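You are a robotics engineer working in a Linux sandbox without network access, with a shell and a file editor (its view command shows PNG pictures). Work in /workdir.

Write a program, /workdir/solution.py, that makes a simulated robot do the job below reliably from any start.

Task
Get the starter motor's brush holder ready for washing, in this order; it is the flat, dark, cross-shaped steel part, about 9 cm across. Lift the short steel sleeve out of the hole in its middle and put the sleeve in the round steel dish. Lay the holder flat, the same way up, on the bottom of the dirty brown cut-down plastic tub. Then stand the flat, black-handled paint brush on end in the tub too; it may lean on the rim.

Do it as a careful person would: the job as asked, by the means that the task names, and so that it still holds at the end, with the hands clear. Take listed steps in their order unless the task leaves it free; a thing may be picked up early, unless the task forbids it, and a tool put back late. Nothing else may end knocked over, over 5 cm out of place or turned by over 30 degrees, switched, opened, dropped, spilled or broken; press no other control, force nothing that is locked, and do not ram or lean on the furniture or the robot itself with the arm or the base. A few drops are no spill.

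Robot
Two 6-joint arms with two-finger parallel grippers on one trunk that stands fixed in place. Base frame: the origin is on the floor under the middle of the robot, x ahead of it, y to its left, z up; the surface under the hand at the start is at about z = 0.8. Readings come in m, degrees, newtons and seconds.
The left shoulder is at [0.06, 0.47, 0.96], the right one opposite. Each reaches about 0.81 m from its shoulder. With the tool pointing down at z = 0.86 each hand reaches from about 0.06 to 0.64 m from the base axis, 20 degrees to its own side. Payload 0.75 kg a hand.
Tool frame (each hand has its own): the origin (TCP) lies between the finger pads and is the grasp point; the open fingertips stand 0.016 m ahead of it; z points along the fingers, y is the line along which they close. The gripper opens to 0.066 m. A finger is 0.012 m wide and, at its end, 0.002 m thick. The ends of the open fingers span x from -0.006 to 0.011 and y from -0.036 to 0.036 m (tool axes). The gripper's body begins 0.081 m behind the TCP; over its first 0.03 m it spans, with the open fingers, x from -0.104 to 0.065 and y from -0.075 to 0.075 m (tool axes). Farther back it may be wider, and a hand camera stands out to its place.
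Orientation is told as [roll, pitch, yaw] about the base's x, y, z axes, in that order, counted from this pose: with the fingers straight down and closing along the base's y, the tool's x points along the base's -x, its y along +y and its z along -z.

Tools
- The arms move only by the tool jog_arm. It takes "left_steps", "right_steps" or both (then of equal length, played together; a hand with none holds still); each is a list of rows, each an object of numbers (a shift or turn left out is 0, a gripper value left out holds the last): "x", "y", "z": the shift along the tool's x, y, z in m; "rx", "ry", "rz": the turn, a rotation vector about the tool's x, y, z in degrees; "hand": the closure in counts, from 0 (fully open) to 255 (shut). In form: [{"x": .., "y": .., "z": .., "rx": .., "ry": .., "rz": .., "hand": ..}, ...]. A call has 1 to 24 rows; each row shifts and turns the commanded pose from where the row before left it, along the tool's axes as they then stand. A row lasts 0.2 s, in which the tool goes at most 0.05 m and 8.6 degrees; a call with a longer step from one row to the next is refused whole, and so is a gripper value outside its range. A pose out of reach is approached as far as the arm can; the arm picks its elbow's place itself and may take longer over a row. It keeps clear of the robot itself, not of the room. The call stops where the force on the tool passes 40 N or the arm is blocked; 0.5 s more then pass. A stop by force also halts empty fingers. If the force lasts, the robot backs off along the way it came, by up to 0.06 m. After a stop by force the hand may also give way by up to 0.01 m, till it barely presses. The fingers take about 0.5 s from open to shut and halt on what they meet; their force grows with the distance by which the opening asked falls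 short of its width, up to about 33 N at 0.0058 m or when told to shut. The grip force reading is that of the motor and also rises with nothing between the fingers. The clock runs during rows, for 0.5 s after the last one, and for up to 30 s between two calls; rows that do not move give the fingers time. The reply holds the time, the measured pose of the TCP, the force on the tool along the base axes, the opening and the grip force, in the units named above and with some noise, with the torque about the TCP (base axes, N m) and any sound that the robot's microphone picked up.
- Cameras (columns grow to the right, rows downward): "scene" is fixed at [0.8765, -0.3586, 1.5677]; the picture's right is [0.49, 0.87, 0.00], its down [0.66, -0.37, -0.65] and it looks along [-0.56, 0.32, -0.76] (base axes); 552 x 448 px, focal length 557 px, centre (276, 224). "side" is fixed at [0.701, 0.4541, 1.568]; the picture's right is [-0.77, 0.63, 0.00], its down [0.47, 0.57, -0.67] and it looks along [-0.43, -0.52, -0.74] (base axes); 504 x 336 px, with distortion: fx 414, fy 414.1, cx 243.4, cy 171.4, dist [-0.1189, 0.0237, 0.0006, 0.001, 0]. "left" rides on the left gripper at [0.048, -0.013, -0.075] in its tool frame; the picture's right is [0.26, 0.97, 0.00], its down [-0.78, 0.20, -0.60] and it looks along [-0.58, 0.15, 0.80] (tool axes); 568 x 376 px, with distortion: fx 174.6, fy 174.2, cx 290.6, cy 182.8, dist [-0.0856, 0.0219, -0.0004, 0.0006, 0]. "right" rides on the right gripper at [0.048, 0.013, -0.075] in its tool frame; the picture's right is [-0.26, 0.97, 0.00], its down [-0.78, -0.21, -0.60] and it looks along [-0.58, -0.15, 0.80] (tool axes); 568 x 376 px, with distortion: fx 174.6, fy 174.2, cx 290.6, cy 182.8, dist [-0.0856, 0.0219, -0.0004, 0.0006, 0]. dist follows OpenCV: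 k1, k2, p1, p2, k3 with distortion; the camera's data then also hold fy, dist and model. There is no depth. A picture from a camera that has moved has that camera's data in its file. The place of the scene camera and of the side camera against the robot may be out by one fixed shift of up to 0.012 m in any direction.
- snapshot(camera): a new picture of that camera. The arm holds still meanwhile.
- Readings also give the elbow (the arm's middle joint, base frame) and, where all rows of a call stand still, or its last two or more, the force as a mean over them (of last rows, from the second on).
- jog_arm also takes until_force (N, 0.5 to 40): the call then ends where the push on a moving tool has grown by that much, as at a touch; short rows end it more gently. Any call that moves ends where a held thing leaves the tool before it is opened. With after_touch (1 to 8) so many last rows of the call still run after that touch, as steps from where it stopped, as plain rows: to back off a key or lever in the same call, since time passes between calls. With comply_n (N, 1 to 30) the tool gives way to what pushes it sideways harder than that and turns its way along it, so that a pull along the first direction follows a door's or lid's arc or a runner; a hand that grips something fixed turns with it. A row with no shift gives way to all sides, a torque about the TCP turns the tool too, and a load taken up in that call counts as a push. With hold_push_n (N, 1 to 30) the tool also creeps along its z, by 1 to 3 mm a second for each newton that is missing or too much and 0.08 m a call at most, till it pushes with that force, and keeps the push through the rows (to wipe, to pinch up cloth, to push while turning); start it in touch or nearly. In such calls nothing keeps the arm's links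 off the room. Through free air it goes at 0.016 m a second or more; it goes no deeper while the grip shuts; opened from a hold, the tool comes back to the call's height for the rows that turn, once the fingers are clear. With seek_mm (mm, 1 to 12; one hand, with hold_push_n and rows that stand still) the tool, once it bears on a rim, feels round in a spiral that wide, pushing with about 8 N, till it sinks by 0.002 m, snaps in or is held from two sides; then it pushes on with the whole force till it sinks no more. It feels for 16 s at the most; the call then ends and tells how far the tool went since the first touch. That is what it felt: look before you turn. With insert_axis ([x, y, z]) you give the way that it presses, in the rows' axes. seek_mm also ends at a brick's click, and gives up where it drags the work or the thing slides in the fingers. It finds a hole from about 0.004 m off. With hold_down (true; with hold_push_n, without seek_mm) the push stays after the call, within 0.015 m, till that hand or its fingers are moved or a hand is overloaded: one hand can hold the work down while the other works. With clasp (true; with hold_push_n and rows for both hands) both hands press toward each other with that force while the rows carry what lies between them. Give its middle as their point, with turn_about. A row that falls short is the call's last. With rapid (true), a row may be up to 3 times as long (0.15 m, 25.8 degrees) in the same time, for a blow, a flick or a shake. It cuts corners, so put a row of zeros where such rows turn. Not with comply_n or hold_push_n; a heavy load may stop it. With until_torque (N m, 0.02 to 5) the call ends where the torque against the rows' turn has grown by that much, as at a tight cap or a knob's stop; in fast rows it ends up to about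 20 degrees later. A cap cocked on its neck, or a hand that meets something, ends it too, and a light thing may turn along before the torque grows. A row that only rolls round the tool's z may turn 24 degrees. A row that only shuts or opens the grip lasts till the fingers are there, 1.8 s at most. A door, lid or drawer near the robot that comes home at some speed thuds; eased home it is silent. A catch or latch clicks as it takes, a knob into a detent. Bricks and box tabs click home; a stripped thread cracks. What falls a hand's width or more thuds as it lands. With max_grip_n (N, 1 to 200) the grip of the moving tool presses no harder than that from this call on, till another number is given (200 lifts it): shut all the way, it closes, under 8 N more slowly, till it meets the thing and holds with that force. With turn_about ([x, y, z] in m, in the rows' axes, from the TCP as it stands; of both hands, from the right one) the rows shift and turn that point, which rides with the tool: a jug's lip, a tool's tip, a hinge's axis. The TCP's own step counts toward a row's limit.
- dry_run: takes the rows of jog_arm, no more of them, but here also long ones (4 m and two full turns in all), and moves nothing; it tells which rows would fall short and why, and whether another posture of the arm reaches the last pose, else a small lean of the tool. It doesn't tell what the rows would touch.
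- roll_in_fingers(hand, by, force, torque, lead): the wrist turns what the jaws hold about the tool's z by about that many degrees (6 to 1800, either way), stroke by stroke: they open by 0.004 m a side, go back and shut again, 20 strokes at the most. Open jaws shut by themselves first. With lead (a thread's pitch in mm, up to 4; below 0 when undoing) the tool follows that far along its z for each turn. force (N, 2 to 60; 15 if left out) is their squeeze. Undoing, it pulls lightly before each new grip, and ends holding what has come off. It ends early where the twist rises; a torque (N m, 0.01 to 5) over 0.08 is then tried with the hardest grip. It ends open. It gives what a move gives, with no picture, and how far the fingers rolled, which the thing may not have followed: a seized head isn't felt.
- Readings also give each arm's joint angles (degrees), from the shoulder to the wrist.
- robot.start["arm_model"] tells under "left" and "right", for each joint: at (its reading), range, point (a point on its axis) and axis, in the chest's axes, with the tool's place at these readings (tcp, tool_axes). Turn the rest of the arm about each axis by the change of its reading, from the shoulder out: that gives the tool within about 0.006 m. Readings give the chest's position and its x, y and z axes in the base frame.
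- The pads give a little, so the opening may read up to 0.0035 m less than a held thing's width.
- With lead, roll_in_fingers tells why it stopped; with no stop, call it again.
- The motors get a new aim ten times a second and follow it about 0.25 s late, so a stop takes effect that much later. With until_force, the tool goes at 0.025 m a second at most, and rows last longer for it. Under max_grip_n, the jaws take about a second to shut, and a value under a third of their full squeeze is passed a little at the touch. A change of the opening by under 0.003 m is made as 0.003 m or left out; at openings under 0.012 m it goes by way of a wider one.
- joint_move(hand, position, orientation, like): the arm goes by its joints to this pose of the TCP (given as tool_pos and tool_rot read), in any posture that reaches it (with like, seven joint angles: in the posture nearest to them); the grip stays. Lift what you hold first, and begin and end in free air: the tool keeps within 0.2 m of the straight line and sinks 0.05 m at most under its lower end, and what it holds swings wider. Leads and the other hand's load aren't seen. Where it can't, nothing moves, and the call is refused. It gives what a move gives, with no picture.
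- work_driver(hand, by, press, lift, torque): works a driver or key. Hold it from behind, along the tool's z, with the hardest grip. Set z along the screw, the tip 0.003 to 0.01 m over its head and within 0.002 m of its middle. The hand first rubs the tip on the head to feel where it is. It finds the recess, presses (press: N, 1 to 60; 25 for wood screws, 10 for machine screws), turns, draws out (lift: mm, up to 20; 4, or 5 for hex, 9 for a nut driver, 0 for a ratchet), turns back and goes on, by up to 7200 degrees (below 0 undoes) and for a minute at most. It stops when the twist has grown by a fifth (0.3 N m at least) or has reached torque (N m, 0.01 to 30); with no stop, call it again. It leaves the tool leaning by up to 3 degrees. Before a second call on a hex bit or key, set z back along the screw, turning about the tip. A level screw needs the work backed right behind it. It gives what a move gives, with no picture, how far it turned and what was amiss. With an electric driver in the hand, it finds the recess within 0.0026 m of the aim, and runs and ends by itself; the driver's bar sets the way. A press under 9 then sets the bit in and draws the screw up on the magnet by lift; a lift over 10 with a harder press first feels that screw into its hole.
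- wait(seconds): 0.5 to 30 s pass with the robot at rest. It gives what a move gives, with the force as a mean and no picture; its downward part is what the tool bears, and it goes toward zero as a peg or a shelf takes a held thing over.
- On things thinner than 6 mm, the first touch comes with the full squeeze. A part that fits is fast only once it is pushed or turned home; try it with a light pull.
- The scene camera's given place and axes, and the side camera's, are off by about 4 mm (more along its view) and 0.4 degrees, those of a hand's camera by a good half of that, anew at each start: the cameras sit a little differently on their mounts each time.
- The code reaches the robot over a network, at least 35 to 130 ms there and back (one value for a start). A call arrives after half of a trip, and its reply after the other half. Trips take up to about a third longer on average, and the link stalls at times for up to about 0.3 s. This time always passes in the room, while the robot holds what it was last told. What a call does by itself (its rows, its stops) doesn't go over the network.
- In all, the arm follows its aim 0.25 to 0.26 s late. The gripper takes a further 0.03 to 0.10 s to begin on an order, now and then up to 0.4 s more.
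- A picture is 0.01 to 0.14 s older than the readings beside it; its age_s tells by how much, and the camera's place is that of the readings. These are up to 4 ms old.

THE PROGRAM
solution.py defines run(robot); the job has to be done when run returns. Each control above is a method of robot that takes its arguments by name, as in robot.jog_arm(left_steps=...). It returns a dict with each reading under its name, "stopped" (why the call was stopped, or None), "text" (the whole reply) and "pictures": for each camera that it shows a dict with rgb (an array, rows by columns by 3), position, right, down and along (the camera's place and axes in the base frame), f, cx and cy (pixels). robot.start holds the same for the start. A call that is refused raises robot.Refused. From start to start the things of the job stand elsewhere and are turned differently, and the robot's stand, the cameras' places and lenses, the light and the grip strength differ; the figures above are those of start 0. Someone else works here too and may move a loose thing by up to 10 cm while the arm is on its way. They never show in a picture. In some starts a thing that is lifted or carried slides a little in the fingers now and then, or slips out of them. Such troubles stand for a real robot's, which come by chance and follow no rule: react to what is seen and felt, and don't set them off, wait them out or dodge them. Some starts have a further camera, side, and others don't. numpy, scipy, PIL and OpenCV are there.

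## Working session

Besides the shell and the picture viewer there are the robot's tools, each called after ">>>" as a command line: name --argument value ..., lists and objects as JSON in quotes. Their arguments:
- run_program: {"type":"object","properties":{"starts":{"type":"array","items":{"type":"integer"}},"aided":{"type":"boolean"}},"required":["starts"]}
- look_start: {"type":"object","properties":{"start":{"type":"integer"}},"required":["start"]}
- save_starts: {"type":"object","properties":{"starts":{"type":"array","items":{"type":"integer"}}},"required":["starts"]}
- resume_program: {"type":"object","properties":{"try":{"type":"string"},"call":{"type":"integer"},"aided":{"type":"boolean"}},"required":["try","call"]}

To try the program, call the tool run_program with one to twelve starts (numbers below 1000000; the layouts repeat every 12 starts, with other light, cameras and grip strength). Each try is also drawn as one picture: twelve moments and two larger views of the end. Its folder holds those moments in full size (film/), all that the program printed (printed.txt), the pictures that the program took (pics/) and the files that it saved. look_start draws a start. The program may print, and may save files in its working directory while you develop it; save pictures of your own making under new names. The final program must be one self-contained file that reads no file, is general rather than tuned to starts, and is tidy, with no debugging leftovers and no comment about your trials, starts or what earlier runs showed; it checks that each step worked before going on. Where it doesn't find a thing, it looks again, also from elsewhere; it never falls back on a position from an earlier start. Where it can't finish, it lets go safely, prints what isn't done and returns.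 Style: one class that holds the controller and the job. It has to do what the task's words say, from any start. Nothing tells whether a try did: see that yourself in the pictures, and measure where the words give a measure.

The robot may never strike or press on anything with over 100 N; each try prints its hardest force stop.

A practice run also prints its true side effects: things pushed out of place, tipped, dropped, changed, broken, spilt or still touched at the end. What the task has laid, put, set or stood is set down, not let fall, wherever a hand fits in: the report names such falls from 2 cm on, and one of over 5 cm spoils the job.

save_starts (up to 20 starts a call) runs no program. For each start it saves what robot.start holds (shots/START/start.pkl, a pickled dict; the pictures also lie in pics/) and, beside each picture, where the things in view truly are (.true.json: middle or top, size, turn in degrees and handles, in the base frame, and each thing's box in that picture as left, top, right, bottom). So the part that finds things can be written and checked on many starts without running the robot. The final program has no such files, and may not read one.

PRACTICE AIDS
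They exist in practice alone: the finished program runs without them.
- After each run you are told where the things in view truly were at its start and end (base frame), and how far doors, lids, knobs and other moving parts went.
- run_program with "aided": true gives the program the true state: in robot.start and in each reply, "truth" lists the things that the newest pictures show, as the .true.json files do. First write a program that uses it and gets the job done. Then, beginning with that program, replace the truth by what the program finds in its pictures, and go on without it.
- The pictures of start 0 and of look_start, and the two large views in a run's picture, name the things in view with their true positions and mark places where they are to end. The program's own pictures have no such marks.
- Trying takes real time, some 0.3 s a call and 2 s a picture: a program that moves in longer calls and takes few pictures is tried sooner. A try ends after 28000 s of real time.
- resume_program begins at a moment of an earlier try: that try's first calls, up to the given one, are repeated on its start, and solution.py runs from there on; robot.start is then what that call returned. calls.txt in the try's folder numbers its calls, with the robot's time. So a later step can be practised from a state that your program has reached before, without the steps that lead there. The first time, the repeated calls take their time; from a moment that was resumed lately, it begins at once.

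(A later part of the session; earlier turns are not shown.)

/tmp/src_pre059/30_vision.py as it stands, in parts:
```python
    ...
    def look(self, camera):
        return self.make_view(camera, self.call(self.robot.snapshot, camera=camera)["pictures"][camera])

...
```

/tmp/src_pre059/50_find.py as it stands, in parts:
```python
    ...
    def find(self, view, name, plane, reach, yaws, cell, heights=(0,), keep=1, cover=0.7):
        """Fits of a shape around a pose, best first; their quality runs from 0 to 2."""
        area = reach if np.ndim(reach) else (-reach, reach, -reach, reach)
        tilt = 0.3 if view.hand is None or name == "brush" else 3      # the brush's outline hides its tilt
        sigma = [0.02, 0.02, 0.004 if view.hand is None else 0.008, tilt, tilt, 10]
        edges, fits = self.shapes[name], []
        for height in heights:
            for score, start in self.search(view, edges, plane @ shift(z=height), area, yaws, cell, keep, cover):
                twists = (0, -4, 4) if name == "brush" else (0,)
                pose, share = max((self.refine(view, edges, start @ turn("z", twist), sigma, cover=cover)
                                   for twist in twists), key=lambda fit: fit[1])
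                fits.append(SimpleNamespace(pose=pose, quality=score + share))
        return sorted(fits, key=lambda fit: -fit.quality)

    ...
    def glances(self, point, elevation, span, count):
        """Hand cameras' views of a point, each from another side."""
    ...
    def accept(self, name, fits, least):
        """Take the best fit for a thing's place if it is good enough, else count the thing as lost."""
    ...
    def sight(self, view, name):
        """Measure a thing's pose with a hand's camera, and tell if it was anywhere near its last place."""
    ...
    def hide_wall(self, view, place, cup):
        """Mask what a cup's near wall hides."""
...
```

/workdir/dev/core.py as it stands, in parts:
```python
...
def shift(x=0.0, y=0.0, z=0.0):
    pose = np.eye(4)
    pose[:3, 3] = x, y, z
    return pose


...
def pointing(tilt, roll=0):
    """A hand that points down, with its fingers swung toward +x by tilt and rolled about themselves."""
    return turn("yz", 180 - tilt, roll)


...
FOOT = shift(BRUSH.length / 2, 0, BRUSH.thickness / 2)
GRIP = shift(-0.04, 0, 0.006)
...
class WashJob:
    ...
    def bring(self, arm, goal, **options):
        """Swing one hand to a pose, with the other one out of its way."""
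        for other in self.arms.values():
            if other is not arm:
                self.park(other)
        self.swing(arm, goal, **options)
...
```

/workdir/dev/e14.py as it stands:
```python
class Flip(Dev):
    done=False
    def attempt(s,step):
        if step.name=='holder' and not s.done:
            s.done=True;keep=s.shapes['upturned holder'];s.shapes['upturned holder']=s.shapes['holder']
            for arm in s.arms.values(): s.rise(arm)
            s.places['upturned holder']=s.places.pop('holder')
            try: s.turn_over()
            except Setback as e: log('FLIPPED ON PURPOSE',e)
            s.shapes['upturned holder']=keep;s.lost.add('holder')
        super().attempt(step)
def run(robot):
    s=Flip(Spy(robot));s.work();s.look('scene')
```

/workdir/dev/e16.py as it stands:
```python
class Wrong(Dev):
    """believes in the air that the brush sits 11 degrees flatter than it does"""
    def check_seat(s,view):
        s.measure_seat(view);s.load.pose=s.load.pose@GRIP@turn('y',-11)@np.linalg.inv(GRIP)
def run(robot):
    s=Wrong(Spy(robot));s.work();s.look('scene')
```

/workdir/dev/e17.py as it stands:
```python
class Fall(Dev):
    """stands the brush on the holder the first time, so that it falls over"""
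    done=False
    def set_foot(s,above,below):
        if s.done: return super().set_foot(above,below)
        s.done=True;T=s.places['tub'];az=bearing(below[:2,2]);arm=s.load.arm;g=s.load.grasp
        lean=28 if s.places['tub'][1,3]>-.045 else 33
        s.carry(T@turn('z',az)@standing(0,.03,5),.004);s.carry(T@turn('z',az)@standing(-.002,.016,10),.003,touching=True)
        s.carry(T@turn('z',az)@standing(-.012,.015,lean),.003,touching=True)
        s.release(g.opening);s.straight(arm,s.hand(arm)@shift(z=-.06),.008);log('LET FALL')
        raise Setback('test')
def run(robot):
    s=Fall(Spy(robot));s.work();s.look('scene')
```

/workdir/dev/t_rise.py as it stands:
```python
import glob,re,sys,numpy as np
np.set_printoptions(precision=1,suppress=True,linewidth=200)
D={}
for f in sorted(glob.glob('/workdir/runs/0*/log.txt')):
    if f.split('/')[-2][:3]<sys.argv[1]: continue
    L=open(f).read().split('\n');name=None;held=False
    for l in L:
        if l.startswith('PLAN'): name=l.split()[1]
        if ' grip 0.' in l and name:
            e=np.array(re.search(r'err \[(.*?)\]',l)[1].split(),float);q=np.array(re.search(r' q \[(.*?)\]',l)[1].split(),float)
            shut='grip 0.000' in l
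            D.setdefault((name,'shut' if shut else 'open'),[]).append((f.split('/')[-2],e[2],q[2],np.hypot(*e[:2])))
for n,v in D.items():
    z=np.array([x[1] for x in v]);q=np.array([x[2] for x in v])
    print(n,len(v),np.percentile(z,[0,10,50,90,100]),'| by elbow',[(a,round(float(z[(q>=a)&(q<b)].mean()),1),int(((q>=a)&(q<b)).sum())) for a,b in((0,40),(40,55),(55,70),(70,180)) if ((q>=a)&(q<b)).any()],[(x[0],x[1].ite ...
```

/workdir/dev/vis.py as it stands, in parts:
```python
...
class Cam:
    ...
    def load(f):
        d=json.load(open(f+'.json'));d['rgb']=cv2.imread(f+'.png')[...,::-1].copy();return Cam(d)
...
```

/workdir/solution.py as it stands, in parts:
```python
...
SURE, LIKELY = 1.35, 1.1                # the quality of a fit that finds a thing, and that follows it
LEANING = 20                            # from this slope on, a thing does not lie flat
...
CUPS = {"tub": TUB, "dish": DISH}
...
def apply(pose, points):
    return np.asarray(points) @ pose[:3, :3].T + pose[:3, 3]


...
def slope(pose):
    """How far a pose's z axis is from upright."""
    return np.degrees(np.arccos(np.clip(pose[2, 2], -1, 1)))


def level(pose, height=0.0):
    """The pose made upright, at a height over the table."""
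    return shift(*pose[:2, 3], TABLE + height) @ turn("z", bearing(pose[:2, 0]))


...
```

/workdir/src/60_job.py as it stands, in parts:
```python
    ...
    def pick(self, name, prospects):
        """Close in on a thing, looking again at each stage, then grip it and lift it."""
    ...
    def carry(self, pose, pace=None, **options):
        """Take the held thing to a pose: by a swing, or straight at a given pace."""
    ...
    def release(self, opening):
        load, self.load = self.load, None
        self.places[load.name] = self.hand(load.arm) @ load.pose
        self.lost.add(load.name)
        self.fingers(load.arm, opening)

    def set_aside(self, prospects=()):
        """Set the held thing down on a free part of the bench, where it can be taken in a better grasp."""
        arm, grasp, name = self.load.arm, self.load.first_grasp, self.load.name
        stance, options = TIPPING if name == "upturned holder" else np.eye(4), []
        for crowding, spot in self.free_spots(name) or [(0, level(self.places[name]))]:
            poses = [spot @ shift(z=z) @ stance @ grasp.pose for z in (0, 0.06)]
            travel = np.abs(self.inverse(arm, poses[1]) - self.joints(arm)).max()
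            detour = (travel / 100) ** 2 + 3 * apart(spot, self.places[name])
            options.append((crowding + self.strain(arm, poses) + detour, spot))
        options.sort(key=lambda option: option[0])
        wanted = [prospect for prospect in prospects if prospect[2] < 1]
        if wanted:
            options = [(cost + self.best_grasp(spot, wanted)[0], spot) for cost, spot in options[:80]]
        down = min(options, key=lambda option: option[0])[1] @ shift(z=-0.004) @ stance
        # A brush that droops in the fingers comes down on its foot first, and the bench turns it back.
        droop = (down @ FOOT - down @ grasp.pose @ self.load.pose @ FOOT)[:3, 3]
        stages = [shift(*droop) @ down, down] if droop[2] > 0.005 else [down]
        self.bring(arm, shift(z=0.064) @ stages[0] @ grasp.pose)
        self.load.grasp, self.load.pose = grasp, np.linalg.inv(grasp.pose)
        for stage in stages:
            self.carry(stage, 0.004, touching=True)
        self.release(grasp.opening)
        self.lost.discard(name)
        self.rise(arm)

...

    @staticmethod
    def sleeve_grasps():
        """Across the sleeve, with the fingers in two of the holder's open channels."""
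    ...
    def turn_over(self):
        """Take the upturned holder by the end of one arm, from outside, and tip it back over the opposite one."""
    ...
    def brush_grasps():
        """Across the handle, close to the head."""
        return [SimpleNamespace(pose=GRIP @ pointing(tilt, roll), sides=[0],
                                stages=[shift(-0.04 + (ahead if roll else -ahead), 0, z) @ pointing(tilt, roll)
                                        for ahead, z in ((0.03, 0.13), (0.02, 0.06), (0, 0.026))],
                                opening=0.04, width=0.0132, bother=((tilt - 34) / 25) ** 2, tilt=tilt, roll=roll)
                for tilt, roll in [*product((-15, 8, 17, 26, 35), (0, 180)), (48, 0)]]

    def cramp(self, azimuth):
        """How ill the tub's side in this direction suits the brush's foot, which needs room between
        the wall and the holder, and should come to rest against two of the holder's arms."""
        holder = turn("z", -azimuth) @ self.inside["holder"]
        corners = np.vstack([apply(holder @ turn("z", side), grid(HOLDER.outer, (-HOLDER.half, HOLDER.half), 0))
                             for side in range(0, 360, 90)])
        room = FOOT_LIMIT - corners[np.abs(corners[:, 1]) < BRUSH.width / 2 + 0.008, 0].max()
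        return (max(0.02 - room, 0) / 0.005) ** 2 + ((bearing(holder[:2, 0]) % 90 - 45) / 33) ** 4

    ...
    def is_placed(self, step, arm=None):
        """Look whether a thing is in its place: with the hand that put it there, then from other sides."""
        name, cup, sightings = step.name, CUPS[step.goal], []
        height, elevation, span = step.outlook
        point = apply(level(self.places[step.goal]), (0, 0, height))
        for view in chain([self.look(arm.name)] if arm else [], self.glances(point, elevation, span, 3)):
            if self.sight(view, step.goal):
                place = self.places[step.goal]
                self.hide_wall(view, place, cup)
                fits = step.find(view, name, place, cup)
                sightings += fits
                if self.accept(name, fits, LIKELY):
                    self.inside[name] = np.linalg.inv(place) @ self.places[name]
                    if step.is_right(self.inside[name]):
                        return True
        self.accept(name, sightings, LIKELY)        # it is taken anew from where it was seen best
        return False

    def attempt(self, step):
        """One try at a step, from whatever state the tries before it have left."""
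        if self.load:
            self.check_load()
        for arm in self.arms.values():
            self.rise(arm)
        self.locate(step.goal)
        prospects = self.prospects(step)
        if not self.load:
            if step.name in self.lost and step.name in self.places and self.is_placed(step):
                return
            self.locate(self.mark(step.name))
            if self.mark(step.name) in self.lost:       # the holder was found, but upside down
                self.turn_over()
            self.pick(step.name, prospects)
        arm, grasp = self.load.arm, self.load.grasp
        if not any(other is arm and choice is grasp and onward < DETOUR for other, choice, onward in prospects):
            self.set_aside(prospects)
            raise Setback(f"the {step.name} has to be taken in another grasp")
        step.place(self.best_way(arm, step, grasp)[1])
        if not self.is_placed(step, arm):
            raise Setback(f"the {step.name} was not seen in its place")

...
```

```bash
cd /workdir; python - <<'E'
p='src/60_job.py';s=open(p).read()
old=s[s.index("        name, cup, sightings = step.name"):s.index("    def attempt(self, step):")]
new='''        name, cup, sightings = step.name, CUPS[step.goal], []
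        height, elevation, span = step.outlook
        point = apply(level(self.places[step.goal]), (0, 0, height))
        for view in chain([self.look(arm.name)] if arm else [], self.glances(point, elevation, span, 3)):
            if self.sight(view, step.goal):
                place = self.places[step.goal]
                self.hide_wall(view, place, cup)
                fits = step.find(view, name, place, cup)
                for fit in fits:        # the cup stands level, whatever the arm's readings say
                    fit.pose = level(place) @ np.linalg.inv(place) @ fit.pose
                sightings += fits
                if self.accept(name, fits, LIKELY):
                    self.inside[name] = np.linalg.inv(level(place)) @ self.places[name]
                    if step.is_right(self.inside[name]):
                        return True
        self.accept(name, sightings, LIKELY)        # it is taken anew from where it was seen best
        return False

'''
s=s.replace(old,new);open(p,'w').write(s)
p='src/30_vision.py'
p='src/50_find.py';s=open(p).read()
s=s.replace('''        tilt = 0.3 if view.hand is None or name == "brush" else 3      # the brush's outline hides its tilt
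''','''        lying_brush = name == "brush" and slope(plane) < LEANING       # its outline tells little about its tilt
        tilt = 0.3 if view.hand is None or lying_brush else 3
''')
open(p,'w').write(s)
E
grep -n "lying_brush" src/*; dev/build.sh dev dev/e17.py; python -c "import ast;ast.parse(open('solution.py').read())"
```

```text
src/50_find.py:7:        lying_brush = name == "brush" and slope(plane) < LEANING       # its outline tells little about its tilt
src/50_find.py:8:        tilt = 0.3 if view.hand is None or lying_brush else 3
```

>>> run_program --starts '[172,175,179,176,117,118]' --aided true

```text
start 172: the program ran to its end; ended at 264 s after 132 calls; force stops 0; side effects: none; picture: runs/059_start172/film.png
truly, at the start (base frame, m): keeper sleeve middle [0.41, 0.0, 0.809], turned -90.0 degrees; dish top [0.383, 0.245, 0.814], turned 50.0 degrees; brush holder middle [0.41, 0.0, 0.806], turned -90.0 degrees; wash tub top [0.55, 0.02, 0.804], turned -90.0 degrees; paint brush middle [0.496, -0.145, 0.806], turned -24.0 degrees; cut-down tub middle [0.55, 0.02, 0.837], turned -90.0 degrees; steel parts dish middle [0.383, 0.245, 0.821], turned 50.0 degrees
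truly, at the end (base frame, m): keeper sleeve middle [0.386, 0.241, 0.823], turned -57.0 degrees; dish top [0.383, 0.245, 0.814], turned 50.0 degrees; brush holder middle [0.569, 0.016, 0.81], turned -109.0 degrees; wash tub top [0.555, 0.014, 0.804], turned -81.0 degrees; paint brush middle [0.516, -0.01, 0.901], turned 22.0 degrees; cut-down tub middle [0.555, 0.014, 0.837], turned -81.0 degrees; steel parts dish middle [0.383, 0.245, 0.821], turned 50.0 degrees
truly, parts that move: centre plate turns from 0 (shut) to 360 (open) degrees: 0 at the start, 0 to 0 on the way, 0 at the end; shift fork turns from 0 (shut) to 22 (open) degrees: -0 at the start, -0 to -0 on the way, -0 at the end; drive pinion slides from 0 (shut) to 15 (open) mm: -0 at the start, -0 to -0 on the way, -0 at the end; tester switch turns from -18 (shut) to 18 (open) degrees: -17.9 at the start, -17.9 to -17.9 on the way, -17.9 at the end; spring coil slides from 0 (shut) to 5 (open) mm: 0 at the start, 0 to 0 on the way, 0 at the end
Setback: test.
Setback: the brush has to be taken in another grasp.

start 175: the program ran to its end; ended at 259 s after 131 calls; force stops 0; side effects: none; picture: runs/059_start175/film.png
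truly, at the start (base frame, m): keeper sleeve middle [0.36, -0.1, 0.809], turned -90.0 degrees; dish top [0.393, 0.114, 0.814], turned 24.0 degrees; brush holder middle [0.36, -0.1, 0.806], turned -90.0 degrees; wash tub top [0.5, -0.08, 0.804], turned -90.0 degrees; paint brush middle [0.372, -0.276, 0.806], turned -81.0 degrees; cut-down tub middle [0.5, -0.08, 0.837], turned -90.0 degrees; steel parts dish middle [0.393, 0.114, 0.821], turned 24.0 degrees; scrap of emery cloth middle [0.612, -0.265, 0.806], its own corners [[0.596, -0.222, 0.805], [0.592, -0.307, 0.807], [0.629, -0.308, 0.806], [0.632, -0.224, 0.807]], 94% lying open
truly, at the end (base frame, m): keeper sleeve middle [0.394, 0.115, 0.823], turned -72.0 degrees; dish top [0.393, 0.114, 0.814], turned 24.0 degrees; brush holder middle [0.512, -0.059, 0.81], turned -79.0 degrees; wash tub top [0.503, -0.069, 0.804], turned -87.0 degrees; paint brush middle [0.48, -0.112, 0.9], turned 63.0 degrees; cut-down tub middle [0.503, -0.069, 0.837], turned -87.0 degrees; steel parts dish middle [0.393, 0.114, 0.821], turned 24.0 degrees; carbon brush middle [0.628, -0.358, 0.811], turned -80.0 degrees; scrap of emery cloth middle [0.612, -0.265, 0.806], its own corners [[0.596, -0.222, 0.805], [0.592, -0.307, 0.807], [0.629, -0.308, 0.806], [0.632, -0.224, 0.807]], 94% lying open; carbon brush middle [0.64, -0.322, 0.811], turned 10.0 degrees
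truly, parts that move: centre plate turns from 0 (shut) to 360 (open) degrees: 0 at the start, 0 to 0 on the way, 0 at the end; shift fork turns from 0 (shut) to 22 (open) degrees: -0 at the start, -0 to -0 on the way, -0 at the end; drive pinion slides from 0 (shut) to 15 (open) mm: -0 at the start, -0 to -0 on the way, -0 at the end; spring coil slides from 0 (shut) to 5 (open) mm: 0 at the start, 0 to 0 on the way, 0 at the end; tester switch turns from -18 (shut) to 18 (open) degrees: -17.9 at the start, -17.9 to -17.9 on the way, -17.9 at the end; spray trigger turns from 0 (shut) to 16 (open) degrees: -0 at the start, -0 to -0 on the way, -0 at the end
Setback: test.
Setback: the brush has to be taken in another grasp.

start 179: the program ran to its end; ended at 171 s after 82 calls; force stops 0; side effects: none; picture: runs/059_start179/film.png
truly, at the start (base frame, m): keeper sleeve middle [0.41, 0.0, 0.809], turned -90.0 degrees; dish top [0.345, 0.269, 0.814], turned 178.0 degrees; brush holder middle [0.41, 0.0, 0.806], turned -90.0 degrees; paint brush middle [0.386, -0.168, 0.806], turned -56.0 degrees; cut-down tub middle [0.55, 0.02, 0.837], turned -90.0 degrees; steel parts dish middle [0.345, 0.269, 0.821], turned 178.0 degrees
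truly, at the end (base frame, m): keeper sleeve middle [0.344, 0.268, 0.823], turned -82.0 degrees; dish top [0.345, 0.269, 0.814], turned 178.0 degrees; brush holder middle [0.559, 0.01, 0.81], turned -121.0 degrees; paint brush middle [0.52, 0.007, 0.868], turned 16.0 degrees; cut-down tub middle [0.55, 0.02, 0.837], turned -90.0 degrees; steel parts dish middle [0.345, 0.269, 0.821], turned 178.0 degrees
truly, parts that move: centre plate turns from 0 (shut) to 360 (open) degrees: 0 at the start, 0 to 0 on the way, 0 at the end; shift fork turns from 0 (shut) to 22 (open) degrees: -0 at the start, -0 to -0 on the way, -0 at the end; drive pinion slides from 0 (shut) to 15 (open) mm: -0 at the start, -0 to -0 on the way, -0 at the end; tester switch turns from -18 (shut) to 18 (open) degrees: -17.9 at the start, -17.9 to -17.9 on the way, -17.9 at the end; spring coil slides from 0 (shut) to 5 (open) mm: 0 at the start, 0 to 0 on the way, 0 at the end
Setback: test.
Setback: neither hand can get at the brush.
Setback: neither hand can get at the brush.
Setback: neither hand can get at the brush.
Setback: neither hand can get at the brush.
Setback: neither hand can get at the brush.
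Setback: neither hand can get at the brush.
Setback: neither hand can get at the brush.
Not done: the brush is not in its place in the tub.

start 176: the program ran to its end; ended at 205 s after 98 calls; force stops 0; side effects: none; picture: runs/059_start176/film.png
truly, at the start (base frame, m): keeper sleeve middle [0.46, 0.0, 0.809], turned -90.0 degrees; dish top [0.525, 0.21, 0.814], turned -122.0 degrees; brush holder middle [0.46, 0.0, 0.806], turned -90.0 degrees; wash tub top [0.584, -0.056, 0.804], turned -9.0 degrees; paint brush middle [0.469, -0.268, 0.806], turned -174.0 degrees; cut-down tub middle [0.584, -0.056, 0.837], turned -9.0 degrees; steel parts dish middle [0.525, 0.21, 0.821], turned -122.0 degrees
truly, at the end (base frame, m): keeper sleeve middle [0.525, 0.21, 0.823], turned -56.0 degrees; dish top [0.525, 0.21, 0.814], turned -122.0 degrees; brush holder middle [0.588, -0.041, 0.81], turned -62.0 degrees; wash tub top [0.584, -0.055, 0.804], turned -9.0 degrees; paint brush middle [0.557, -0.1, 0.885], turned 74.0 degrees; cut-down tub middle [0.584, -0.055, 0.837], turned -9.0 degrees; steel parts dish middle [0.525, 0.21, 0.821], turned -122.0 degrees
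truly, parts that move: centre plate turns from 0 (shut) to 360 (open) degrees: 0 at the start, 0 to 0 on the way, 0 at the end; shift fork turns from 0 (shut) to 22 (open) degrees: -0 at the start, -0 to -0 on the way, -0 at the end; drive pinion slides from 0 (shut) to 15 (open) mm: -0 at the start, -0 to -0 on the way, -0 at the end; tester switch turns from -18 (shut) to 18 (open) degrees: -17.9 at the start, -17.9 to -17.9 on the way, -17.9 at the end; spring coil slides from 0 (shut) to 5 (open) mm: 0 at the start, 0 to 0 on the way, 0 at the end
Setback: the brush has to be taken in another grasp.
Setback: test.
Setback: neither hand can get at the brush.
Setback: neither hand can get at the brush.
Setback: neither hand can get at the brush.
Setback: neither hand can get at the brush.
Setback: neither hand can get at the brush.
Setback: neither hand can get at the brush.
Not done: the brush is not in its place in the tub.

start 117: the program ran to its end; ended at 161 s after 80 calls; force stops 0; side effects: none; picture: runs/059_start117/film.png
truly, at the start (base frame, m): keeper sleeve middle [0.41, -0.05, 0.809], turned -90.0 degrees; dish top [0.517, 0.22, 0.814], turned -38.0 degrees; brush holder middle [0.41, -0.05, 0.806], turned -90.0 degrees; paint brush middle [0.432, -0.306, 0.806], turned -43.0 degrees; cut-down tub middle [0.55, -0.03, 0.837], turned -90.0 degrees; steel parts dish middle [0.517, 0.22, 0.821], turned -38.0 degrees; scrap of emery cloth middle [0.662, -0.215, 0.806], its own corners [[0.646, -0.172, 0.805], [0.642, -0.257, 0.807], [0.679, -0.258, 0.806], [0.682, -0.174, 0.807]], 94% lying open; carbon brush middle [0.678, -0.308, 0.811], turned -80.0 degrees; carbon brush middle [0.69, -0.272, 0.811], turned 10.0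 degrees; starter armature middle [0.741, -0.11, 0.834], turned -131.0 degrees; solenoid plunger middle [0.722, -0.205, 0.813], turned -80.0 degrees
truly, at the end (base frame, m): keeper sleeve middle [0.518, 0.213, 0.823], turned -70.0 degrees; dish top [0.517, 0.22, 0.814], turned -38.0 degrees; brush holder middle [0.55, -0.009, 0.81], turned -57.0 degrees; wash tub top [0.545, -0.021, 0.804], turned -91.0 degrees; paint brush middle [0.528, -0.067, 0.878], turned 73.0 degrees; cut-down tub middle [0.545, -0.021, 0.837], turned -91.0 degrees; steel parts dish middle [0.517, 0.22, 0.821], turned -38.0 degrees
truly, parts that move: centre plate turns from 0 (shut) to 360 (open) degrees: 0 at the start, 0 to 0 on the way, 0 at the end; shift fork turns from 0 (shut) to 22 (open) degrees: -0 at the start, -0 to -0 on the way, -0 at the end; drive pinion slides from 0 (shut) to 15 (open) mm: -0 at the start, -0 to -0 on the way, -0 at the end; tester switch turns from -18 (shut) to 18 (open) degrees: -17.9 at the start, -17.9 to -17.9 on the way, -17.9 at the end; growler switch turns from -18 (shut) to 18 (open) degrees: -17.9 at the start, -17.9 to -17.9 on the way, -17.9 at the end; spring coil slides from 0 (shut) to 5 (open) mm: 0 at the start, 0 to 0 on the way, 0 at the end; spray trigger turns from 0 (shut) to 16 (open) degrees: -0 at the start, -0 to -0 on the way, -0 at the end
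Setback: test.
Setback: neither hand can get at the brush.
Setback: neither hand can get at the brush.
Setback: neither hand can get at the brush.
Setback: neither hand can get at the brush.
Setback: neither hand can get at the brush.
Setback: neither hand can get at the brush.
Setback: neither hand can get at the brush.
Not done: the brush is not in its place in the tub.

start 118: the program ran to its end; ended at 211 s after 100 calls; force stops 0; side effects: none; picture: runs/059_start118/film.png
truly, at the start (base frame, m): keeper sleeve middle [0.41, -0.05, 0.809], turned -90.0 degrees; dish top [0.448, 0.187, 0.814], turned 129.0 degrees; brush holder middle [0.41, -0.05, 0.806], turned -90.0 degrees; wash tub top [0.518, -0.106, 0.804], turned 1.0 degrees; paint brush middle [0.419, -0.274, 0.806], turned 32.0 degrees; cut-down tub middle [0.518, -0.106, 0.837], turned 1.0 degrees; steel parts dish middle [0.448, 0.187, 0.821], turned 129.0 degrees; scrap of emery cloth middle [0.662, -0.215, 0.806], its own corners [[0.646, -0.172, 0.805], [0.642, -0.257, 0.807], [0.679, -0.258, 0.806], [0.682, -0.174, 0.807]], 94% lying open; carbon brush middle [0.678, -0.308, 0.811], turned -80.0 degrees; carbon brush middle [0.69, -0.272, 0.811], turned 10.0 degrees; starter armature middle [0.741, -0.11, 0.834], turned -131.0 degrees; solenoid plunger middle [0.722, -0.205, 0.813], turned -80.0 degrees
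truly, at the end (base frame, m): keeper sleeve middle [0.447, 0.186, 0.823], turned -61.0 degrees; dish top [0.448, 0.187, 0.814], turned 129.0 degrees; brush holder middle [0.513, -0.078, 0.81], turned -84.0 degrees; wash tub top [0.514, -0.091, 0.804], turned -2.0 degrees; paint brush middle [0.486, -0.137, 0.887], turned 70.0 degrees; cut-down tub middle [0.514, -0.091, 0.837], turned -2.0 degrees; steel parts dish middle [0.448, 0.187, 0.821], turned 129.0 degrees; tester switch middle [0.668, 0.482, 0.824], turned to -17.9 degrees (shut -18.0, open 18.0)
truly, parts that move: centre plate turns from 0 (shut) to 360 (open) degrees: 0 at the start, 0 to 0 on the way, 0 at the end; shift fork turns from 0 (shut) to 22 (open) degrees: -0 at the start, -0 to -0 on the way, -0 at the end; drive pinion slides from 0 (shut) to 15 (open) mm: -0 at the start, -0 to -0 on the way, -0 at the end; tester switch turns from -18 (shut) to 18 (open) degrees: -17.9 at the start, -17.9 to -17.9 on the way, -17.9 at the end; spring coil slides from 0 (shut) to 5 (open) mm: 0 at the start, 0 to 0 on the way, 0 at the end
Setback: the brush has to be taken in another grasp.
Setback: test.
Setback: neither hand can get at the brush.
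Setback: neither hand can get at the brush.
Setback: neither hand can get at the brush.
Setback: neither hand can get at the brush.
Setback: neither hand can get at the brush.
Setback: neither hand can get at the brush.
Not done: the brush is not in its place in the tub.
```

```bash
cd /workdir; sed -n 155,190p runs/058_start179/log.txt | cut -c1-200; for s in 179 176 117 118; do echo == $s; grep -A24 "LET FALL" runs/059_start$s/log.txt | grep -E "STANDING|SETBACK|PLAN|TRUE brush|find " | cut -c1-200; done; python dev/t_rise.py 059 | cut -c1-500
```

```text
SETBACK test
ATTEMPT brush
         TRUE brush [0.504, 0.006, 0.883] yaw 1.0 tilt 129 z [0.802, 0.965]
 71 straight r t135 at [ 447.  -12. 1024.] err [-0.8  0.9 -2. ] [-0.   0.4  0.2] q [  64.   25.  101. -121.   52.  136.] F [0.3, 1.0, -9.8] w 0.0399 
 72 swing    r t140 at [ 278. -398. 1028.] err [-1.7  1.5 -2.2] [-0.5 -0.3 -0.2] q [ 18. -24. 117.   0.  87.   2.] F [11.3, 6.0, 2.7] w 0.0399 
 73 swing    l t145 at [ 455.   77. 1004.] err [ 0.6 -0.2  1.6] [ 0.1 -0.5 -0.5] q [ 49.  16.  84. -16.  46.  12.] F [-9.6, 12.5, -3.2] w 0.0655 
 74 look left
      find tub r0.03 1.61 [542.1  22.9 796.7] yaw -0.2 slope 2.5 next [0.78, 0.78] 0.1s
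   STANDING lean 52.1 q 0.89 centre [-30.4 -17.2  67.5]
 75 swing    l t150 at [ 279.  400. 1026.] err [-1.  -0.4 -4. ] [0.3 0.  0.2] q [ 18. -24. 117.   0.  87.   2.] F [11.5, -4.9, 3.8] w 0.0655 
 76 swing    r t154 at [509. -93. 993.] err [-0.8  0.2 -4.2] [0.1 0.5 0.5] q [ 29.  27.  72.  39.  57. -22.] F [-16.0, -9.6, -2.0] w 0.0659 
 77 look right
      find tub r0.03 1.65 [539.9   3.1 788.7] yaw -0.2 slope 3.2 next [0.87, 0.71] 0.1s
   STANDING lean 48.5 q 0.90 centre [-39.4   0.1  69.5]
 78 swing    r t159 at [ 279. -401. 1030.] err [-1.4 -0.6 -0.1] [-0.3 -0.1 -0. ] q [ 17. -24. 116.   0.  87.   2.] F [12.3, 5.0, 3.5] w 0.0659 
 79 swing    l t163 at [557. 152. 976.] err [ 0.2 -1.9 -0.6] [-0.2  0.  -0.2] q [12. 39. 75. 79. 73. 55.] F [-18.8, 4.3, 1.6] w 0.0655 
 80 look left
      find tub r0.03 1.53 [559.4  17.1 820.6] yaw -0.2 slope 3.5 next [1.17, 1.04] 0.1s
   STANDING lean 37.2 q 1.60 centre [-47.  -8.  83.]
   PLACED brush False
PLAN brush left side 0 tilt 48 flip 0 pick 2.69 place inf
 81 swing    l t168 at [ 560.   98. 1011.] err [-0.5  0.6  1.4] [ 5.  -2.7 -0.3] q [27. 48. 28. 29. 86. 54.] F [-26.6, 13.1, -9.1] w 0.0397 
 82 look left
      find brush r0.03 1.49 [494.3   5.7 898.7] yaw -10.6 slope 66.4 next [] 0.1s
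 83 straight l t171 at [504.  47. 975.] err [0.8 0.1 2.8] [-0.1 -0.1  0.1] q [35. 49. 30. 25. 87. 62.] F [-10.2, 7.9, -1.7] w 0.0397 
 84 look left
      find brush r0.03 1.31 [491.8   2.6 891.8] yaw -8.0 slope 66.0 next [] 0.1s
      find brush r0.14 1.24 [491.8   2.2 890.8] yaw -8.0 slope 66.0 next [0.99, 0.94] 0.4s
 85 straight l t174 at [491.  20. 939.] err [ 2.8 -1.   2.9] [ 0.3 -0.6  0.1] q [38. 50. 35. 23. 80. 64.] F [-0.9, 1.3, 5.0] w 0.0397 
 86 look left
      find brush r0.03 1.17 [491.    5.6 899.5] yaw -6.4 slope 65.8 next [] 0.1s
      find brush r0.14 1.12 [492.4   3.9 893.8] yaw -7.1 slope 66.1 next [1.04, 0.89] 0.4s
 87 straight l t178 at [472.   7. 933.] err [ 2.8 -1.4  0. ] [ 0.3 -0.4  0.1] q [41. 48. 39. 22. 78. 66.] F [28.0, -22.1, 5.3] w 0.0397 
         TRUE brush [0.502, 0.001, 0.881] yaw 8.0 tilt 135 z [0.806, 0.955]
 89 grip 0.000 l t181 at [473.   6. 938.] err [ 1.  -0.2  4.5] [ 0.2 -0.4  0.1] q [41. 48. 38. 22. 78. 66.] F [-14.2, 12.6, -6.8] w 0.0 
 91 grip 0.008 l t185 at [474.   6. 946.] err [ 0.5 -0.6  8.1] [ 0.3 -0.1  0.2] q [41. 48. 37. 22. 80. 66.] F [-2.9, 3.3, 0.4] w 0.008 
== 179
SETBACK test
      find tub r0.03 1.65 [542.1  27.2 797.1] yaw -0.2 slope 2.5 next [0.91, 0.78] 0.1s
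   STANDING lean 51.6 q 0.81 centre [-18.4 -52.   83.9]
      find tub r0.03 1.64 [539.5   6.  789.1] yaw -0.2 slope 3.5 next [0.9, 0.62] 0.1s
   STANDING lean 56.6 q 1.25 centre [-31.7 -11.7  68.1]
      find tub r0.03 1.67 [559.6  20.9 820.2] yaw -0.2 slope 3.6 next [0.97, 0.85] 0.1s
   STANDING lean 56.5 q 1.31 centre [-31.5  -7.2  67.9]
PLAN brush right side 0 tilt 48 flip 0 pick 21.41 place inf
SETBACK neither hand can get at the brush
PLAN brush right side 0 tilt 48 flip 0 pick 21.41 place inf
SETBACK neither hand can get at the brush
== 176
SETBACK test
      find tub r0.03 1.67 [589.  -69.3 803.6] yaw -0.8 slope 1.0 next [0.76] 0.1s
   STANDING lean 22.0 q 0.85 centre [-28.2 -44.1 104.2]
      find tub r0.03 1.55 [585.1 -51.6 803.3] yaw -0.8 slope 2.3 next [1.12, 1.11] 0.1s
   STANDING lean 39.2 q 1.31 centre [-23.8 -45.2  78.1]
      find tub r0.03 1.59 [593.6 -50.8 805.7] yaw -0.8 slope 4.2 next [1.06, 0.96] 0.1s
   STANDING lean 50.9 q 1.70 centre [-27.6 -47.7  82.3]
PLAN brush right side 0 tilt 48 flip 0 pick 44.18 place inf
SETBACK neither hand can get at the brush
PLAN brush right side 0 tilt 48 flip 0 pick 44.18 place inf
SETBACK neither hand can get at the brush
PLAN brush right side 0 tilt 48 flip 0 pick 44.18 place inf
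== 117
SETBACK test
      find tub r0.03 1.69 [541.9 -25.2 803.9] yaw -0.2 slope 6.3 next [1.1, 0.9] 0.1s
   STANDING lean 54.1 q 0.89 centre [ 19.  -40.9  73. ]
      find tub r0.03 1.44 [537.4 -17.4 801.7] yaw -0.3 slope 1.3 next [1.11, 1.03] 0.1s
   STANDING lean 50.5 q 1.37 centre [-16.8 -46.6  79.5]
      find tub r0.03 1.56 [554.2 -20.3 814.9] yaw -0.3 slope 2.7 next [0.86, 0.79] 0.1s
   STANDING lean 56.8 q 1.67 centre [-17.  -47.5  75.8]
PLAN brush right side 0 tilt 48 flip 0 pick 13.37 place inf
SETBACK neither hand can get at the brush
PLAN brush right side 0 tilt 48 flip 0 pick 13.37 place inf
SETBACK neither hand can get at the brush
PLAN brush right side 0 tilt 48 flip 0 pick 13.37 place inf
== 118
SETBACK test
      find tub r0.03 1.58 [521.1 -83.3 831.4] yaw -0.8 slope 5.2 next [0.66, 0.6] 0.1s
   STANDING lean 46.9 q 1.07 centre [-37.8 -36.1  76.8]
      find tub r0.03 1.58 [ 522.1 -107.6  801.1] yaw -0.7 slope 5.9 next [0.95, 0.91] 0.1s
   STANDING lean 12.9 q 0.93 centre [ 40.8 -20.3  98.6]
      find tub r0.03 1.23 [518.2 -96.5 805.5] yaw -1.0 slope 3.0 next [0.98, 0.98] 0.1s
      find tub r0.14 1.22 [518.5 -96.9 805.2] yaw -1.0 slope 3.0 next [1.06, 1.02] 0.0s
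   STANDING lean 40.4 q 1.53 centre [-29.6 -51.9  91.8]
PLAN brush right side 0 tilt 48 flip 0 pick 9.29 place inf
SETBACK neither hand can get at the brush
PLAN brush right side 0 tilt 48 flip 0 pick 9.29 place inf
SETBACK neither hand can get at the brush
('sleeve', 'shut') 6 [-0.3 -0.2  0.2  1.8  2.8] | by elbow [(40, 1.8, 2), (55, 0.0, 4)] []
('sleeve', 'open') 6 [-0.7 -0.7 -0.3 -0.2 -0.1] | by elbow [(70, -0.4, 6)] []
('holder', 'shut') 6 [0.1 0.1 0.3 0.8 1.2] | by elbow [(40, 0.1, 1), (55, 0.8, 2), (70, 0.3, 3)] []
('holder', 'open') 6 [-0.6 -0.4  0.   0.3  0.4] | by elbow [(0, 0.0, 3), (40, -0.6, 1), (55, 0.2, 2)] []
('brush', 'shut') 12 [-1.8 -0.7 -0.1  0.5  1.5] | by elbow [(0, 1.5, 1), (55, 0.0, 1), (70, -0.3, 10)] []
('brush', 'open') 12 [-1.8 -1.4  0.2  0.9  1.1] | by elbow [(70, -0.0, 12)] []
```

```bash
cd /workdir; grep -n "first_grasp" src/* dev/dbg.py dev/e15.py dev/e16.py dev/e14.py | cut -c1-220; cat dev/e15.py
```

```text
src/50_find.py:88:            rest = view.hand @ np.linalg.inv(load.first_grasp.pose) @ GRIP @ turn("y", droop) @ shift(z=-0.002)
src/60_job.py:26:        self.load = SimpleNamespace(name=name, arm=arm, grasp=grasp, first_grasp=grasp, pose=np.linalg.inv(grasp.pose))
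src/60_job.py:85:        arm, grasp, name = self.load.arm, self.load.first_grasp, self.load.name
dev/dbg.py:71:        p=s.load.pose;super().measure_seat(view);log('   MEASURED' if p is not s.load.pose else '   UNSEEN',between(np.linalg.inv(s.load.first_grasp.pose)@GRIP,s.load.pose@GRIP)*[1e3,1e3,1e3,1,1,1])
dev/dbg.py:92:    finally: log('   SEAT tilt %.0f'%s.load.grasp.tilt,(between(s.load.first_grasp.pose,s.load.grasp.pose)*[1e3,1e3,1e3,1,1,1]))
class Droop(Dev):
    done=False
    def pick(s,name,P):
        super().pick(name,P);L=s.load
        if name=='brush' and L.grasp.roll and L.grasp.tilt>20 and not s.done:
            s.done=True;x=s.places['tub'][1,3];h=0.075 if x>-0.07 else 0.09
            s.carry(shift(z=h)@s.places['brush'],0.01)
            s.fingers(L.arm,0.0125,max_grip_n=2);s.robot.wait(seconds=1.5);s.fingers(L.arm,0,max_grip_n=25);log('DROOPED');s.rise(L.arm)
def run(robot):
    s=Droop(Spy(robot));s.work();s.look('scene')
```

```bash
cd /workdir; python - <<'E'
p='src/60_job.py';s=open(p).read()
def rep(a,b):
    global s
    assert s.count(a)==1,(a,s.count(a));s=s.replace(a,b)
rep('''        self.load = SimpleNamespace(name=name, arm=arm, grasp=grasp, first_grasp=grasp, pose=np.linalg.inv(grasp.pose))
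''','''        self.load = SimpleNamespace(name=name, arm=arm, grasp=grasp, pose=np.linalg.inv(grasp.pose),
                                    flat=getattr(grasp, "flat", grasp.pose))
''')
rep('''        arm, grasp, name = self.load.arm, self.load.first_grasp, self.load.name
''','''        arm, flat, name = self.load.arm, self.load.flat, self.load.name
''')
rep("poses = [spot @ shift(z=z) @ stance @ grasp.pose for z in (0, 0.06)]","poses = [spot @ shift(z=z) @ stance @ flat for z in (0, 0.06)]")
rep("droop = (down @ FOOT - down @ grasp.pose @ self.load.pose @ FOOT)[:3, 3]","droop = (down @ FOOT - down @ flat @ self.load.pose @ FOOT)[:3, 3]")
rep('''        self.bring(arm, shift(z=0.064) @ stages[0] @ grasp.pose)
        self.load.grasp, self.load.pose = grasp, np.linalg.inv(grasp.pose)
        for stage in stages:
            self.carry(stage, 0.004, touching=True)
        self.release(grasp.opening)
''','''        self.bring(arm, shift(z=0.064) @ stages[0] @ flat)
        self.load.pose = np.linalg.inv(flat)
        for stage in stages:
            self.carry(stage, 0.004, touching=True)
        self.release(self.load.grasp.opening)
''')
old=s[s.index("    @staticmethod\n    def brush_grasps():"):s.index("    def cramp(self, azimuth):")]
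rep(old,'''    def brush_grasps(self):
        """Across the handle, close to the head. A brush that leans may also be taken from so far
        behind that it has to turn in the fingers, to the grasp flat, before it can be laid down."""
        slants, up = [*product((-15, 8, 17, 26, 35), (0, 180)), (48, 0)], np.array([0, 0, 1])
        if not self.load and slope(self.places["brush"]) > LEANING:
            slants, up = [*slants, (55, 180), (70, 180), (85, 180)], self.places["brush"][2, :3]
        return [SimpleNamespace(pose=GRIP @ pointing(tilt, roll), sides=[0], tilt=tilt, roll=roll,
                                flat=GRIP @ pointing(min(tilt, 35) if roll else tilt, roll),
                                stages=[shift(*z * up) @ shift(ahead if roll else -ahead) @ GRIP @ pointing(tilt, roll)
                                        for ahead, z in ((0.03, 0.124), (0.02, 0.054), (0, 0.02))],
                                opening=0.04, width=0.0132, bother=((tilt - 34) / 25) ** 2)
                for tilt, roll in slants]

''')
rep('''        prospects = self.prospects(step)
        if not self.load:
            if step.name in self.lost''','''        if not self.load:
            if step.name in self.lost''')
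rep('''                self.turn_over()
            self.pick(step.name, prospects)
''','''                self.turn_over()
        prospects = self.prospects(step)
        if not self.load:
            self.pick(step.name, prospects)
''')
open(p,'w').write(s)
p='src/50_find.py';s=open(p).read()
rep("np.linalg.inv(load.first_grasp.pose)","np.linalg.inv(load.flat)")
open(p,'w').write(s)
E
sed -i 's/s.load.first_grasp.pose/s.load.flat/g' dev/dbg.py; dev/build.sh dev dev/e17.py; python -c "import ast;ast.parse(open('solution.py').read())"; awk 'length>120' dev/core.py
```

```text
(no output)
```

>>> run_program --starts '[179,176,117,118]' --aided true

```text
start 179: the program ran to its end; ended at 286 s after 136 calls; force stops 0; side effects: none; picture: runs/060_start179/film.png
truly, at the start (base frame, m): keeper sleeve middle [0.41, 0.0, 0.809], turned -90.0 degrees; dish top [0.345, 0.269, 0.814], turned 178.0 degrees; brush holder middle [0.41, 0.0, 0.806], turned -90.0 degrees; paint brush middle [0.386, -0.168, 0.806], turned -56.0 degrees; cut-down tub middle [0.55, 0.02, 0.837], turned -90.0 degrees; steel parts dish middle [0.345, 0.269, 0.821], turned 178.0 degrees
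truly, at the end (base frame, m): keeper sleeve middle [0.345, 0.267, 0.823], turned -82.0 degrees; dish top [0.345, 0.269, 0.814], turned 178.0 degrees; brush holder middle [0.562, 0.005, 0.81], turned -108.0 degrees; paint brush middle [0.527, 0.051, 0.902], turned -62.0 degrees; cut-down tub middle [0.551, 0.013, 0.837], turned -80.0 degrees; steel parts dish middle [0.345, 0.269, 0.821], turned 178.0 degrees
truly, parts that move: centre plate turns from 0 (shut) to 360 (open) degrees: 0 at the start, 0 to 0 on the way, 0 at the end; shift fork turns from 0 (shut) to 22 (open) degrees: -0 at the start, -0 to -0 on the way, -0 at the end; drive pinion slides from 0 (shut) to 15 (open) mm: -0 at the start, -0 to -0 on the way, -0 at the end; tester switch turns from -18 (shut) to 18 (open) degrees: -17.9 at the start, -17.9 to -17.9 on the way, -17.9 at the end; spring coil slides from 0 (shut) to 5 (open) mm: 0 at the start, 0 to 0 on the way, 0 at the end; spray trigger turns from 0 (shut) to 16 (open) degrees: -0 at the start, -0 to -0 on the way, -0 at the end
Setback: test.
Setback: the brush has to be taken in another grasp.

start 176: the program ran to its end; ended at 311 s after 148 calls; force stops 0; side effects: none; picture: runs/060_start176/film.png
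truly, at the start (base frame, m): keeper sleeve middle [0.46, 0.0, 0.809], turned -90.0 degrees; dish top [0.525, 0.21, 0.814], turned -122.0 degrees; brush holder middle [0.46, 0.0, 0.806], turned -90.0 degrees; wash tub top [0.584, -0.056, 0.804], turned -9.0 degrees; paint brush middle [0.469, -0.268, 0.806], turned -174.0 degrees; cut-down tub middle [0.584, -0.056, 0.837], turned -9.0 degrees; steel parts dish middle [0.525, 0.21, 0.821], turned -122.0 degrees
truly, at the end (base frame, m): keeper sleeve middle [0.525, 0.208, 0.823], turned -57.0 degrees; dish top [0.525, 0.21, 0.814], turned -122.0 degrees; brush holder middle [0.597, -0.032, 0.81], turned -67.0 degrees; wash tub top [0.588, -0.044, 0.804], turned -12.0 degrees; paint brush middle [0.562, -0.084, 0.901], turned 59.0 degrees; cut-down tub middle [0.588, -0.044, 0.837], turned -12.0 degrees; steel parts dish middle [0.525, 0.21, 0.821], turned -122.0 degrees
truly, parts that move: centre plate turns from 0 (shut) to 360 (open) degrees: 0 at the start, 0 to 0 on the way, 0 at the end; shift fork turns from 0 (shut) to 22 (open) degrees: -0 at the start, -0 to -0 on the way, -0 at the end; drive pinion slides from 0 (shut) to 15 (open) mm: -0 at the start, -0 to -0 on the way, -0 at the end; tester switch turns from -18 (shut) to 18 (open) degrees: -17.9 at the start, -17.9 to -17.9 on the way, -17.9 at the end; spring coil slides from 0 (shut) to 5 (open) mm: 0 at the start, 0 to 0 on the way, 0 at the end
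Setback: the brush has to be taken in another grasp.
Setback: test.
Setback: the brush has to be taken in another grasp.

start 117: the program ran to its end; ended at 226 s after 113 calls; force stops 0; side effects: none; picture: runs/060_start117/film.png
truly, at the start (base frame, m): keeper sleeve middle [0.41, -0.05, 0.809], turned -90.0 degrees; dish top [0.517, 0.22, 0.814], turned -38.0 degrees; brush holder middle [0.41, -0.05, 0.806], turned -90.0 degrees; paint brush middle [0.432, -0.306, 0.806], turned -43.0 degrees; cut-down tub middle [0.55, -0.03, 0.837], turned -90.0 degrees; steel parts dish middle [0.517, 0.22, 0.821], turned -38.0 degrees; scrap of emery cloth middle [0.662, -0.215, 0.806], its own corners [[0.646, -0.172, 0.805], [0.642, -0.257, 0.807], [0.679, -0.258, 0.806], [0.682, -0.174, 0.807]], 94% lying open; carbon brush middle [0.678, -0.308, 0.811], turned -80.0 degrees; carbon brush middle [0.69, -0.272, 0.811], turned 10.0 degrees; starter armature middle [0.741, -0.11, 0.834], turned -131.0 degrees; solenoid plunger middle [0.722, -0.205, 0.813], turned -80.0 degrees
truly, at the end (base frame, m): keeper sleeve middle [0.518, 0.213, 0.823], turned -69.0 degrees; dish top [0.517, 0.22, 0.814], turned -38.0 degrees; brush holder middle [0.554, -0.006, 0.81], turned -59.0 degrees; wash tub top [0.55, -0.02, 0.804], turned -96.0 degrees; paint brush middle [0.53, -0.064, 0.901], turned 64.0 degrees; cut-down tub middle [0.55, -0.02, 0.837], turned -96.0 degrees; steel parts dish middle [0.517, 0.22, 0.821], turned -38.0 degrees
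truly, parts that move: centre plate turns from 0 (shut) to 360 (open) degrees: 0 at the start, 0 to 0 on the way, 0 at the end; shift fork turns from 0 (shut) to 22 (open) degrees: -0 at the start, -0 to -0 on the way, -0 at the end; drive pinion slides from 0 (shut) to 15 (open) mm: -0 at the start, -0 to -0 on the way, -0 at the end; tester switch turns from -18 (shut) to 18 (open) degrees: -17.9 at the start, -17.9 to -17.9 on the way, -17.9 at the end; growler switch turns from -18 (shut) to 18 (open) degrees: -17.9 at the start, -17.9 to -17.9 on the way, -17.9 at the end; spring coil slides from 0 (shut) to 5 (open) mm: 0 at the start, 0 to 0 on the way, 0 at the end; spray trigger turns from 0 (shut) to 16 (open) degrees: -0 at the start, -0 to -0 on the way, -0 at the end
Setback: test.

start 118: the program ran to its end; ended at 338 s after 167 calls; force stops 0; side effects: none; picture: runs/060_start118/film.png
truly, at the start (base frame, m): keeper sleeve middle [0.41, -0.05, 0.809], turned -90.0 degrees; dish top [0.448, 0.187, 0.814], turned 129.0 degrees; brush holder middle [0.41, -0.05, 0.806], turned -90.0 degrees; wash tub top [0.518, -0.106, 0.804], turned 1.0 degrees; paint brush middle [0.419, -0.274, 0.806], turned 32.0 degrees; cut-down tub middle [0.518, -0.106, 0.837], turned 1.0 degrees; steel parts dish middle [0.448, 0.187, 0.821], turned 129.0 degrees; scrap of emery cloth middle [0.662, -0.215, 0.806], its own corners [[0.646, -0.172, 0.805], [0.642, -0.257, 0.807], [0.679, -0.258, 0.806], [0.682, -0.174, 0.807]], 94% lying open; carbon brush middle [0.678, -0.308, 0.811], turned -80.0 degrees; carbon brush middle [0.69, -0.272, 0.811], turned 10.0 degrees; starter armature middle [0.741, -0.11, 0.834], turned -131.0 degrees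; solenoid plunger middle [0.722, -0.205, 0.813], turned -80.0 degrees
truly, at the end (base frame, m): keeper sleeve middle [0.446, 0.185, 0.823], turned -61.0 degrees; dish top [0.448, 0.187, 0.814], turned 129.0 degrees; brush holder middle [0.493, -0.047, 0.81], turned -116.0 degrees; wash tub top [0.498, -0.06, 0.804], turned -3.0 degrees; paint brush middle [0.512, -0.114, 0.901], turned 104.0 degrees; cut-down tub middle [0.498, -0.06, 0.837], turned -3.0 degrees; steel parts dish middle [0.448, 0.187, 0.821], turned 129.0 degrees; tester switch middle [0.668, 0.482, 0.824], turned to -17.9 degrees (shut -18.0, open 18.0)
truly, parts that move: centre plate turns from 0 (shut) to 360 (open) degrees: 0 at the start, 0 to 0 on the way, 0 at the end; shift fork turns from 0 (shut) to 22 (open) degrees: -0 at the start, -0 to -0 on the way, -0 at the end; drive pinion slides from 0 (shut) to 15 (open) mm: -0 at the start, -0 to -0 on the way, -0 at the end; tester switch turns from -18 (shut) to 18 (open) degrees: -17.9 at the start, -17.9 to -17.9 on the way, -17.9 at the end; spring coil slides from 0 (shut) to 5 (open) mm: 0 at the start, 0 to 0 on the way, 0 at the end
Setback: the right arm was stopped: stopped in row 7 (right hand): the held thing left the tool; the commanded pose is now the measured one.
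Setback: the holder slipped out of the fingers.
Setback: the brush has to be taken in another grasp.
Setback: test.
Setback: the brush rode up on the holder.
Setback: the brush has slid in the fingers.
```

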